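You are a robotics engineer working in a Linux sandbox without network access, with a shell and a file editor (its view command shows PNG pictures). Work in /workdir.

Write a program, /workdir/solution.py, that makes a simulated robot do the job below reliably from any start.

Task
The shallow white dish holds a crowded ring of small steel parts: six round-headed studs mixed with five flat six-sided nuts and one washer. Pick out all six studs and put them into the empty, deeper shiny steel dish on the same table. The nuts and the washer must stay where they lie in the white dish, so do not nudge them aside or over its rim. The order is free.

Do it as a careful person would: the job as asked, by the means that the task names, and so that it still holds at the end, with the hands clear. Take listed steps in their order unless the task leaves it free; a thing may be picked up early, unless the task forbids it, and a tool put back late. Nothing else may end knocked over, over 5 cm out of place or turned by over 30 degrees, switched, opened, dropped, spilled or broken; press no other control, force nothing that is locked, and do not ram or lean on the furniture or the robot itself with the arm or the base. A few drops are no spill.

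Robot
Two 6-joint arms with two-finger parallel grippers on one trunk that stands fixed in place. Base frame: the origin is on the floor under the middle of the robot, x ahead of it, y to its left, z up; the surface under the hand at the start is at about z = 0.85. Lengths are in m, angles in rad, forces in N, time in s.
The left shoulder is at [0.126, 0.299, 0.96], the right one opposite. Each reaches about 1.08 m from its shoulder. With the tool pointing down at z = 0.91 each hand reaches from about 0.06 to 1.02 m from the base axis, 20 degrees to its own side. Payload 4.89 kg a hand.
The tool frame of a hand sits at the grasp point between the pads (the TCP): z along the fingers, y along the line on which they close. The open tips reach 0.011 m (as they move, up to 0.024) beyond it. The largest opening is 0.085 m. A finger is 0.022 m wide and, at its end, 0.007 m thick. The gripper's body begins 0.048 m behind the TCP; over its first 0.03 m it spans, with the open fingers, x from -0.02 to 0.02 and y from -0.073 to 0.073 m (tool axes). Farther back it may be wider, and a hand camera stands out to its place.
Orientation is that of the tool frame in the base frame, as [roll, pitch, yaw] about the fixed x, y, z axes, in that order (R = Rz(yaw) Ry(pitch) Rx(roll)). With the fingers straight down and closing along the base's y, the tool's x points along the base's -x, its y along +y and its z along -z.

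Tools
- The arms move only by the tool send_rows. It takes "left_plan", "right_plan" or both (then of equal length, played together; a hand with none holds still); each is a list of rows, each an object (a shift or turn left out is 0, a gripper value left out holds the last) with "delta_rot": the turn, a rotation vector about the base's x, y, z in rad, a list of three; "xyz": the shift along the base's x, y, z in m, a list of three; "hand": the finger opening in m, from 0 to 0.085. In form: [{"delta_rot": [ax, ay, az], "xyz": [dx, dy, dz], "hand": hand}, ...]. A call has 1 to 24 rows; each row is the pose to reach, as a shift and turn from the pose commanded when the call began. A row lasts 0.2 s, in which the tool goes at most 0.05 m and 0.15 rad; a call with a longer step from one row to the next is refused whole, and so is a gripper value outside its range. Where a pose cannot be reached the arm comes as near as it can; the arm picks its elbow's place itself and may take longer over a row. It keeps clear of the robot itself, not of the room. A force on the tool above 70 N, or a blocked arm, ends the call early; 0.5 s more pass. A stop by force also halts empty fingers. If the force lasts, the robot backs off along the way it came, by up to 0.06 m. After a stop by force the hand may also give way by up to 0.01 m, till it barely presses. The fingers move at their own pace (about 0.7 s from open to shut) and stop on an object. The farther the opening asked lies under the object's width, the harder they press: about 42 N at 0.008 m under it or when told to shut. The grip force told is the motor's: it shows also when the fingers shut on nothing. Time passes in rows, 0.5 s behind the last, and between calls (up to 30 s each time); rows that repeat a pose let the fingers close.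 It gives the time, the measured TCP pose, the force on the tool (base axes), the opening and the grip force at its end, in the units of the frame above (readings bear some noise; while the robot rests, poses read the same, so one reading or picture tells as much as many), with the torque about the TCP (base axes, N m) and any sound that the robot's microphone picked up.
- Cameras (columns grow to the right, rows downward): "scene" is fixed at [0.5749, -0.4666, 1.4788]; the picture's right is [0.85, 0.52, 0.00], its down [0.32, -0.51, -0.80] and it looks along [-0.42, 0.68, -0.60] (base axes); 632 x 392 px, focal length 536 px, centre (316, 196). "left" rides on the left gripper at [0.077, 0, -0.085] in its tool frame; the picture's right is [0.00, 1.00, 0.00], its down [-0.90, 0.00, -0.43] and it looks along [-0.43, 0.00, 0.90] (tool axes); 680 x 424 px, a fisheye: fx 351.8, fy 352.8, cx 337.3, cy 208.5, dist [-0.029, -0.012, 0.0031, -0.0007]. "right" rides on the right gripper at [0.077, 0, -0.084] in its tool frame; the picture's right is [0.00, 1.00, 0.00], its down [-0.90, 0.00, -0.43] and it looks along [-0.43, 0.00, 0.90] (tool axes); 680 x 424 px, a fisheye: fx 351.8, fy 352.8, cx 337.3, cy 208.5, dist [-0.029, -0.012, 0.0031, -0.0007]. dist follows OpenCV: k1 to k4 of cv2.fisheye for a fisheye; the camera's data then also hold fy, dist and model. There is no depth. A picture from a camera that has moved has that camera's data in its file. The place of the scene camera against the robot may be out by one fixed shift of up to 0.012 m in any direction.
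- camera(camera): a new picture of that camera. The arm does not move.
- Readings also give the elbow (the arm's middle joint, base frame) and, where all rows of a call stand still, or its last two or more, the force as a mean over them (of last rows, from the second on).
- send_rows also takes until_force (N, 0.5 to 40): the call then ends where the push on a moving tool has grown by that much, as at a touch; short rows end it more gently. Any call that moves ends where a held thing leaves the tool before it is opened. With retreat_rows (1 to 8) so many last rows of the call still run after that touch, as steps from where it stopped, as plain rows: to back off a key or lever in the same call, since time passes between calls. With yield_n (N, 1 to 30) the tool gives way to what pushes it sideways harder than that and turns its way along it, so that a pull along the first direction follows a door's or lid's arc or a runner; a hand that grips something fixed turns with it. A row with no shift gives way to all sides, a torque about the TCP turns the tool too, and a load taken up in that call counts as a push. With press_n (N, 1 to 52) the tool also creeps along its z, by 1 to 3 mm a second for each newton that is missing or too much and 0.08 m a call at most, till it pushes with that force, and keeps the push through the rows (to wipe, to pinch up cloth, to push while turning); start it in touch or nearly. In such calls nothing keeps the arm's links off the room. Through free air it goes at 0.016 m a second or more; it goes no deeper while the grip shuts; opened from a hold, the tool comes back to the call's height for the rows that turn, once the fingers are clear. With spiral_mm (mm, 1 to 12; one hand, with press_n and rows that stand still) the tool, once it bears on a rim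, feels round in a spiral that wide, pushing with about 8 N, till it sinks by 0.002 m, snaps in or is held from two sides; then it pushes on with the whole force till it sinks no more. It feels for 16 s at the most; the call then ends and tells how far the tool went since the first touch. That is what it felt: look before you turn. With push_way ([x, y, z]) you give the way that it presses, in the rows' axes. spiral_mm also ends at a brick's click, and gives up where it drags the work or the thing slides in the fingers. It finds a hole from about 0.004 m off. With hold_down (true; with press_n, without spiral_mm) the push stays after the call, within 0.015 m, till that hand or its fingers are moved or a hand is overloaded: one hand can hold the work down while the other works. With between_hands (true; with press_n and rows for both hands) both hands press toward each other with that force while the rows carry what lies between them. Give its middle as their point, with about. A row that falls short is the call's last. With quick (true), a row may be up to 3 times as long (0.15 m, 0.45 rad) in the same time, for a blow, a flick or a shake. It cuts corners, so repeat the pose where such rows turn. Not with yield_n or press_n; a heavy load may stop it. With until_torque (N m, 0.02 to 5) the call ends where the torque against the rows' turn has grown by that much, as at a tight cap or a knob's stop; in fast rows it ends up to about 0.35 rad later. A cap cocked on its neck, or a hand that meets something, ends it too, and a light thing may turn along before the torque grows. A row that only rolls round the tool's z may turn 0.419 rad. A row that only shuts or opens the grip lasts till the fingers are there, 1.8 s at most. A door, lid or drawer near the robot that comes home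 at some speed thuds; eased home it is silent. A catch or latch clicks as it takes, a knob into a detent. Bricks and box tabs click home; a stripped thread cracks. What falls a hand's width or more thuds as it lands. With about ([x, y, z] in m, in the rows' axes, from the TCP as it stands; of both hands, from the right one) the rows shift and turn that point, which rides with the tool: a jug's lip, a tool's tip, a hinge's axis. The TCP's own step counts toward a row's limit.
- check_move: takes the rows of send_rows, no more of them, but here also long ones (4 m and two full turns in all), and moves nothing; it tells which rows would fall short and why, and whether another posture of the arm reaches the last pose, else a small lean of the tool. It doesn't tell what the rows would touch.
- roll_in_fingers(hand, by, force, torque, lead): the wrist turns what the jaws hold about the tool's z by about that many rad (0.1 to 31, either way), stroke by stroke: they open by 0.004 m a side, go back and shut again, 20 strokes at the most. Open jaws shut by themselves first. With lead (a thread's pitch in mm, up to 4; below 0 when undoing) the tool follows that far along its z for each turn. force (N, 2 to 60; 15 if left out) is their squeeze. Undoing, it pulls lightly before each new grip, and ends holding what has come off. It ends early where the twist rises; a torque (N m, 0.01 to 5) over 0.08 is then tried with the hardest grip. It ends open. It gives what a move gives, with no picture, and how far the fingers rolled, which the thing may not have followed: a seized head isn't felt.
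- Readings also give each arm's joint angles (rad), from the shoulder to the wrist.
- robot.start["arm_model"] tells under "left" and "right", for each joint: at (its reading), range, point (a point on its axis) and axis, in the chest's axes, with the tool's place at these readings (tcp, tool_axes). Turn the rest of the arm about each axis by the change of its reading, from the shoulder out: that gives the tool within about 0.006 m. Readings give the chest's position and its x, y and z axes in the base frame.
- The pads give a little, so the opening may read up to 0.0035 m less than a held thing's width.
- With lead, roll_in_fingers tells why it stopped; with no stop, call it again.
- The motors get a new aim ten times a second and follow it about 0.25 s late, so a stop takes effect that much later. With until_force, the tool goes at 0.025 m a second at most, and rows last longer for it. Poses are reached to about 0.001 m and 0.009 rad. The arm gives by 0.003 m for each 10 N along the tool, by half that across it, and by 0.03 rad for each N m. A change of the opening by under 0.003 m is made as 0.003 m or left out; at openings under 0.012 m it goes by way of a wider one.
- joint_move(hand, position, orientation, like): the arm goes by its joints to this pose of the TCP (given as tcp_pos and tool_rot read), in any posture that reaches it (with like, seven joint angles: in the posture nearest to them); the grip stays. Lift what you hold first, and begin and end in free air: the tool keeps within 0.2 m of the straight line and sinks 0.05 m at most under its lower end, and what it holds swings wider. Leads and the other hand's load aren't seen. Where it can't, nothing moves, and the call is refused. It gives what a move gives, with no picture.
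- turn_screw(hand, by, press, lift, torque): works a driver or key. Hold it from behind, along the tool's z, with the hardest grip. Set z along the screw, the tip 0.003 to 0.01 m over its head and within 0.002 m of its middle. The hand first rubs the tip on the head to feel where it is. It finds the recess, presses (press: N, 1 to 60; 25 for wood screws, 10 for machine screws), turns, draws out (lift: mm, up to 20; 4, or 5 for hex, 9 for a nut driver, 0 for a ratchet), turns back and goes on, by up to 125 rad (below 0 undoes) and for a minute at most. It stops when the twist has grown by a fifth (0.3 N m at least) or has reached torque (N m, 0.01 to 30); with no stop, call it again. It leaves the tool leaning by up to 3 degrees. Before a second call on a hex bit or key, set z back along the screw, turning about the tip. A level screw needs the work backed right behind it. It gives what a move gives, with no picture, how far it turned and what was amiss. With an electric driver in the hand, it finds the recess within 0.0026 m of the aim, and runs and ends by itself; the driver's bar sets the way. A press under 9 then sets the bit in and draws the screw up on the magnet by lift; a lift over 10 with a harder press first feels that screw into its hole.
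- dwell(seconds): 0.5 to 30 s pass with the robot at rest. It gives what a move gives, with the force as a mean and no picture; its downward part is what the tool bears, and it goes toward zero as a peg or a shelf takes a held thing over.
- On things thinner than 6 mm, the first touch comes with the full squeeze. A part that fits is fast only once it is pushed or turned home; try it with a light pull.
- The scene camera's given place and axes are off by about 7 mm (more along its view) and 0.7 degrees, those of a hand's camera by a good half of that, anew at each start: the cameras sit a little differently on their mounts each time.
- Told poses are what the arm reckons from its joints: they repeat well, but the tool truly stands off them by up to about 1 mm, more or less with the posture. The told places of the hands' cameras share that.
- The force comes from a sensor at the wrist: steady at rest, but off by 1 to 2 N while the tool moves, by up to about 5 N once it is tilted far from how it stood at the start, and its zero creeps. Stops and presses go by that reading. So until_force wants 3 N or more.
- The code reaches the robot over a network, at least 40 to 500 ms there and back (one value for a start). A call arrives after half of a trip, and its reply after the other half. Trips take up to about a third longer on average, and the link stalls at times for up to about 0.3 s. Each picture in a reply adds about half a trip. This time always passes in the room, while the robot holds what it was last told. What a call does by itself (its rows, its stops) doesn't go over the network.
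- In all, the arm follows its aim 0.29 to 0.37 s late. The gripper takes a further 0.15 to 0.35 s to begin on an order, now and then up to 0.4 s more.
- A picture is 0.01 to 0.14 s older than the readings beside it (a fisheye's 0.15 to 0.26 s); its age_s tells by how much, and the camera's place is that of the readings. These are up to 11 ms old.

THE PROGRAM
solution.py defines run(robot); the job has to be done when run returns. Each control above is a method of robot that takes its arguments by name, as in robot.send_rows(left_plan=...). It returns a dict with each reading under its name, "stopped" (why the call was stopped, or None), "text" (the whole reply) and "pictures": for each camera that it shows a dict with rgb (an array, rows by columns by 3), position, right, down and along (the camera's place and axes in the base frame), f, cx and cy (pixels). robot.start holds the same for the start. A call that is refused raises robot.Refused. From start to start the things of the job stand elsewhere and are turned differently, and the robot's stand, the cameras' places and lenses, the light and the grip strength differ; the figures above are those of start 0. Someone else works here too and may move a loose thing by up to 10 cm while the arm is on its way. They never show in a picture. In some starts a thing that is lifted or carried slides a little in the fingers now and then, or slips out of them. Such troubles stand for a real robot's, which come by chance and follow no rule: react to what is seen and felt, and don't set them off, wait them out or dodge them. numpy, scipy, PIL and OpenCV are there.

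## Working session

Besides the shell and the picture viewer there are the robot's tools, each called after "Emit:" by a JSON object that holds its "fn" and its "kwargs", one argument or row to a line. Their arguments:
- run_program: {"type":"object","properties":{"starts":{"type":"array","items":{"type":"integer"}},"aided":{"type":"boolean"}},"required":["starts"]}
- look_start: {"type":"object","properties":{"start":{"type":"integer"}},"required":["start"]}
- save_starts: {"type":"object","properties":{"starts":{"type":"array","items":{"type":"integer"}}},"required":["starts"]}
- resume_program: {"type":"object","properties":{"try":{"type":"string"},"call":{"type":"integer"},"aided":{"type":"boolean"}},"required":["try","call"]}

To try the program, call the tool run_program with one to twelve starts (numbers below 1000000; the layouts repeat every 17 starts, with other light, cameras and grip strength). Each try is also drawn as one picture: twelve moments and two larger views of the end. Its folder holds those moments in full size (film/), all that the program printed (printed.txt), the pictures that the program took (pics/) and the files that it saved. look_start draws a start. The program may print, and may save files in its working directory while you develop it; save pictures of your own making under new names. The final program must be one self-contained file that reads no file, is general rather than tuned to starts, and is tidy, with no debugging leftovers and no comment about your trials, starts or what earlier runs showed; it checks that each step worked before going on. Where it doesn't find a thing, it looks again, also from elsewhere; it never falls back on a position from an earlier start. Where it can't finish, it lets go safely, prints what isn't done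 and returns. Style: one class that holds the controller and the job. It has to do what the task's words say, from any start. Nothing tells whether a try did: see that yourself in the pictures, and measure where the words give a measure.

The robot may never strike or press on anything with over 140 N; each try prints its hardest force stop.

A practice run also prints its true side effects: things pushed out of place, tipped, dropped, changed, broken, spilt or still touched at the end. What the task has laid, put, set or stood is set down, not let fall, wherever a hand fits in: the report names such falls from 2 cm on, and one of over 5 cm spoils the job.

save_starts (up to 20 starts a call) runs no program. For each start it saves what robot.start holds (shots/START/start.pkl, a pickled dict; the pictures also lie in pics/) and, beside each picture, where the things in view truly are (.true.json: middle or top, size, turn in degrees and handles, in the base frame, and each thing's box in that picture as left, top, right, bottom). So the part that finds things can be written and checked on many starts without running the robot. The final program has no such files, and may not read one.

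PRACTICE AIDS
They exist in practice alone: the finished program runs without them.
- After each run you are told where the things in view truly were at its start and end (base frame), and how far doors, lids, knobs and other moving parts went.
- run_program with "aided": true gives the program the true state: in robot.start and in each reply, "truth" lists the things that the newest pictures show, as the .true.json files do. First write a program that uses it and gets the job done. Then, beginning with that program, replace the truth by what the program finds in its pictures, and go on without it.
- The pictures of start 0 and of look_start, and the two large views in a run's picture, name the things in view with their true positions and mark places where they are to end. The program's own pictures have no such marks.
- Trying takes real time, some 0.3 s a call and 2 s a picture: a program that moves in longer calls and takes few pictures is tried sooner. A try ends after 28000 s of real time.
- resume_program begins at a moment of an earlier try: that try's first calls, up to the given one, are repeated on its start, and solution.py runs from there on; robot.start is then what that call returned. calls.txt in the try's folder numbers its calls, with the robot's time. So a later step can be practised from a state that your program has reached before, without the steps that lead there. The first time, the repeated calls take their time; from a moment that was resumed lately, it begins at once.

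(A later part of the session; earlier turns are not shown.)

View /workdir/tmp/before_closing.png

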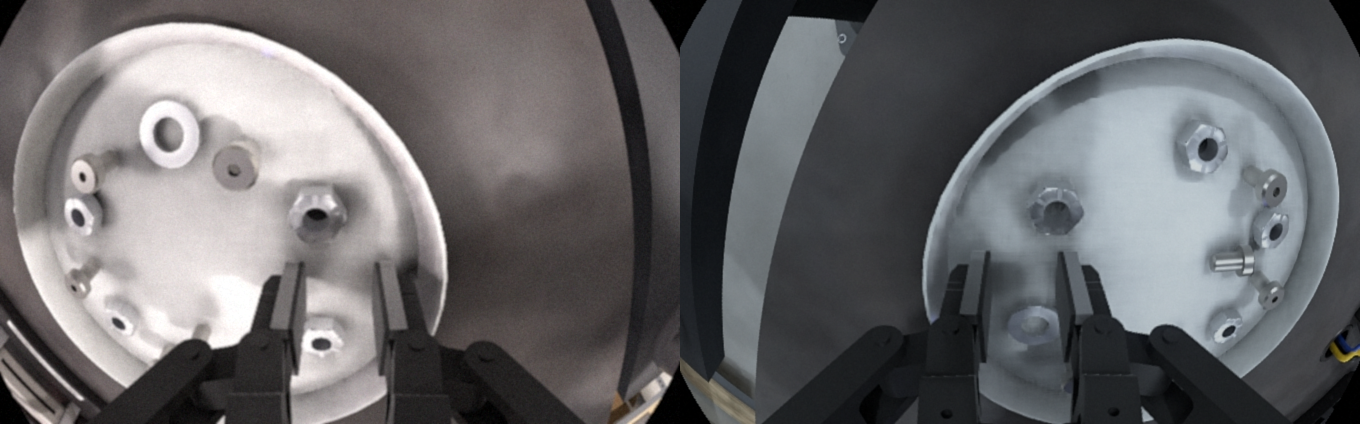

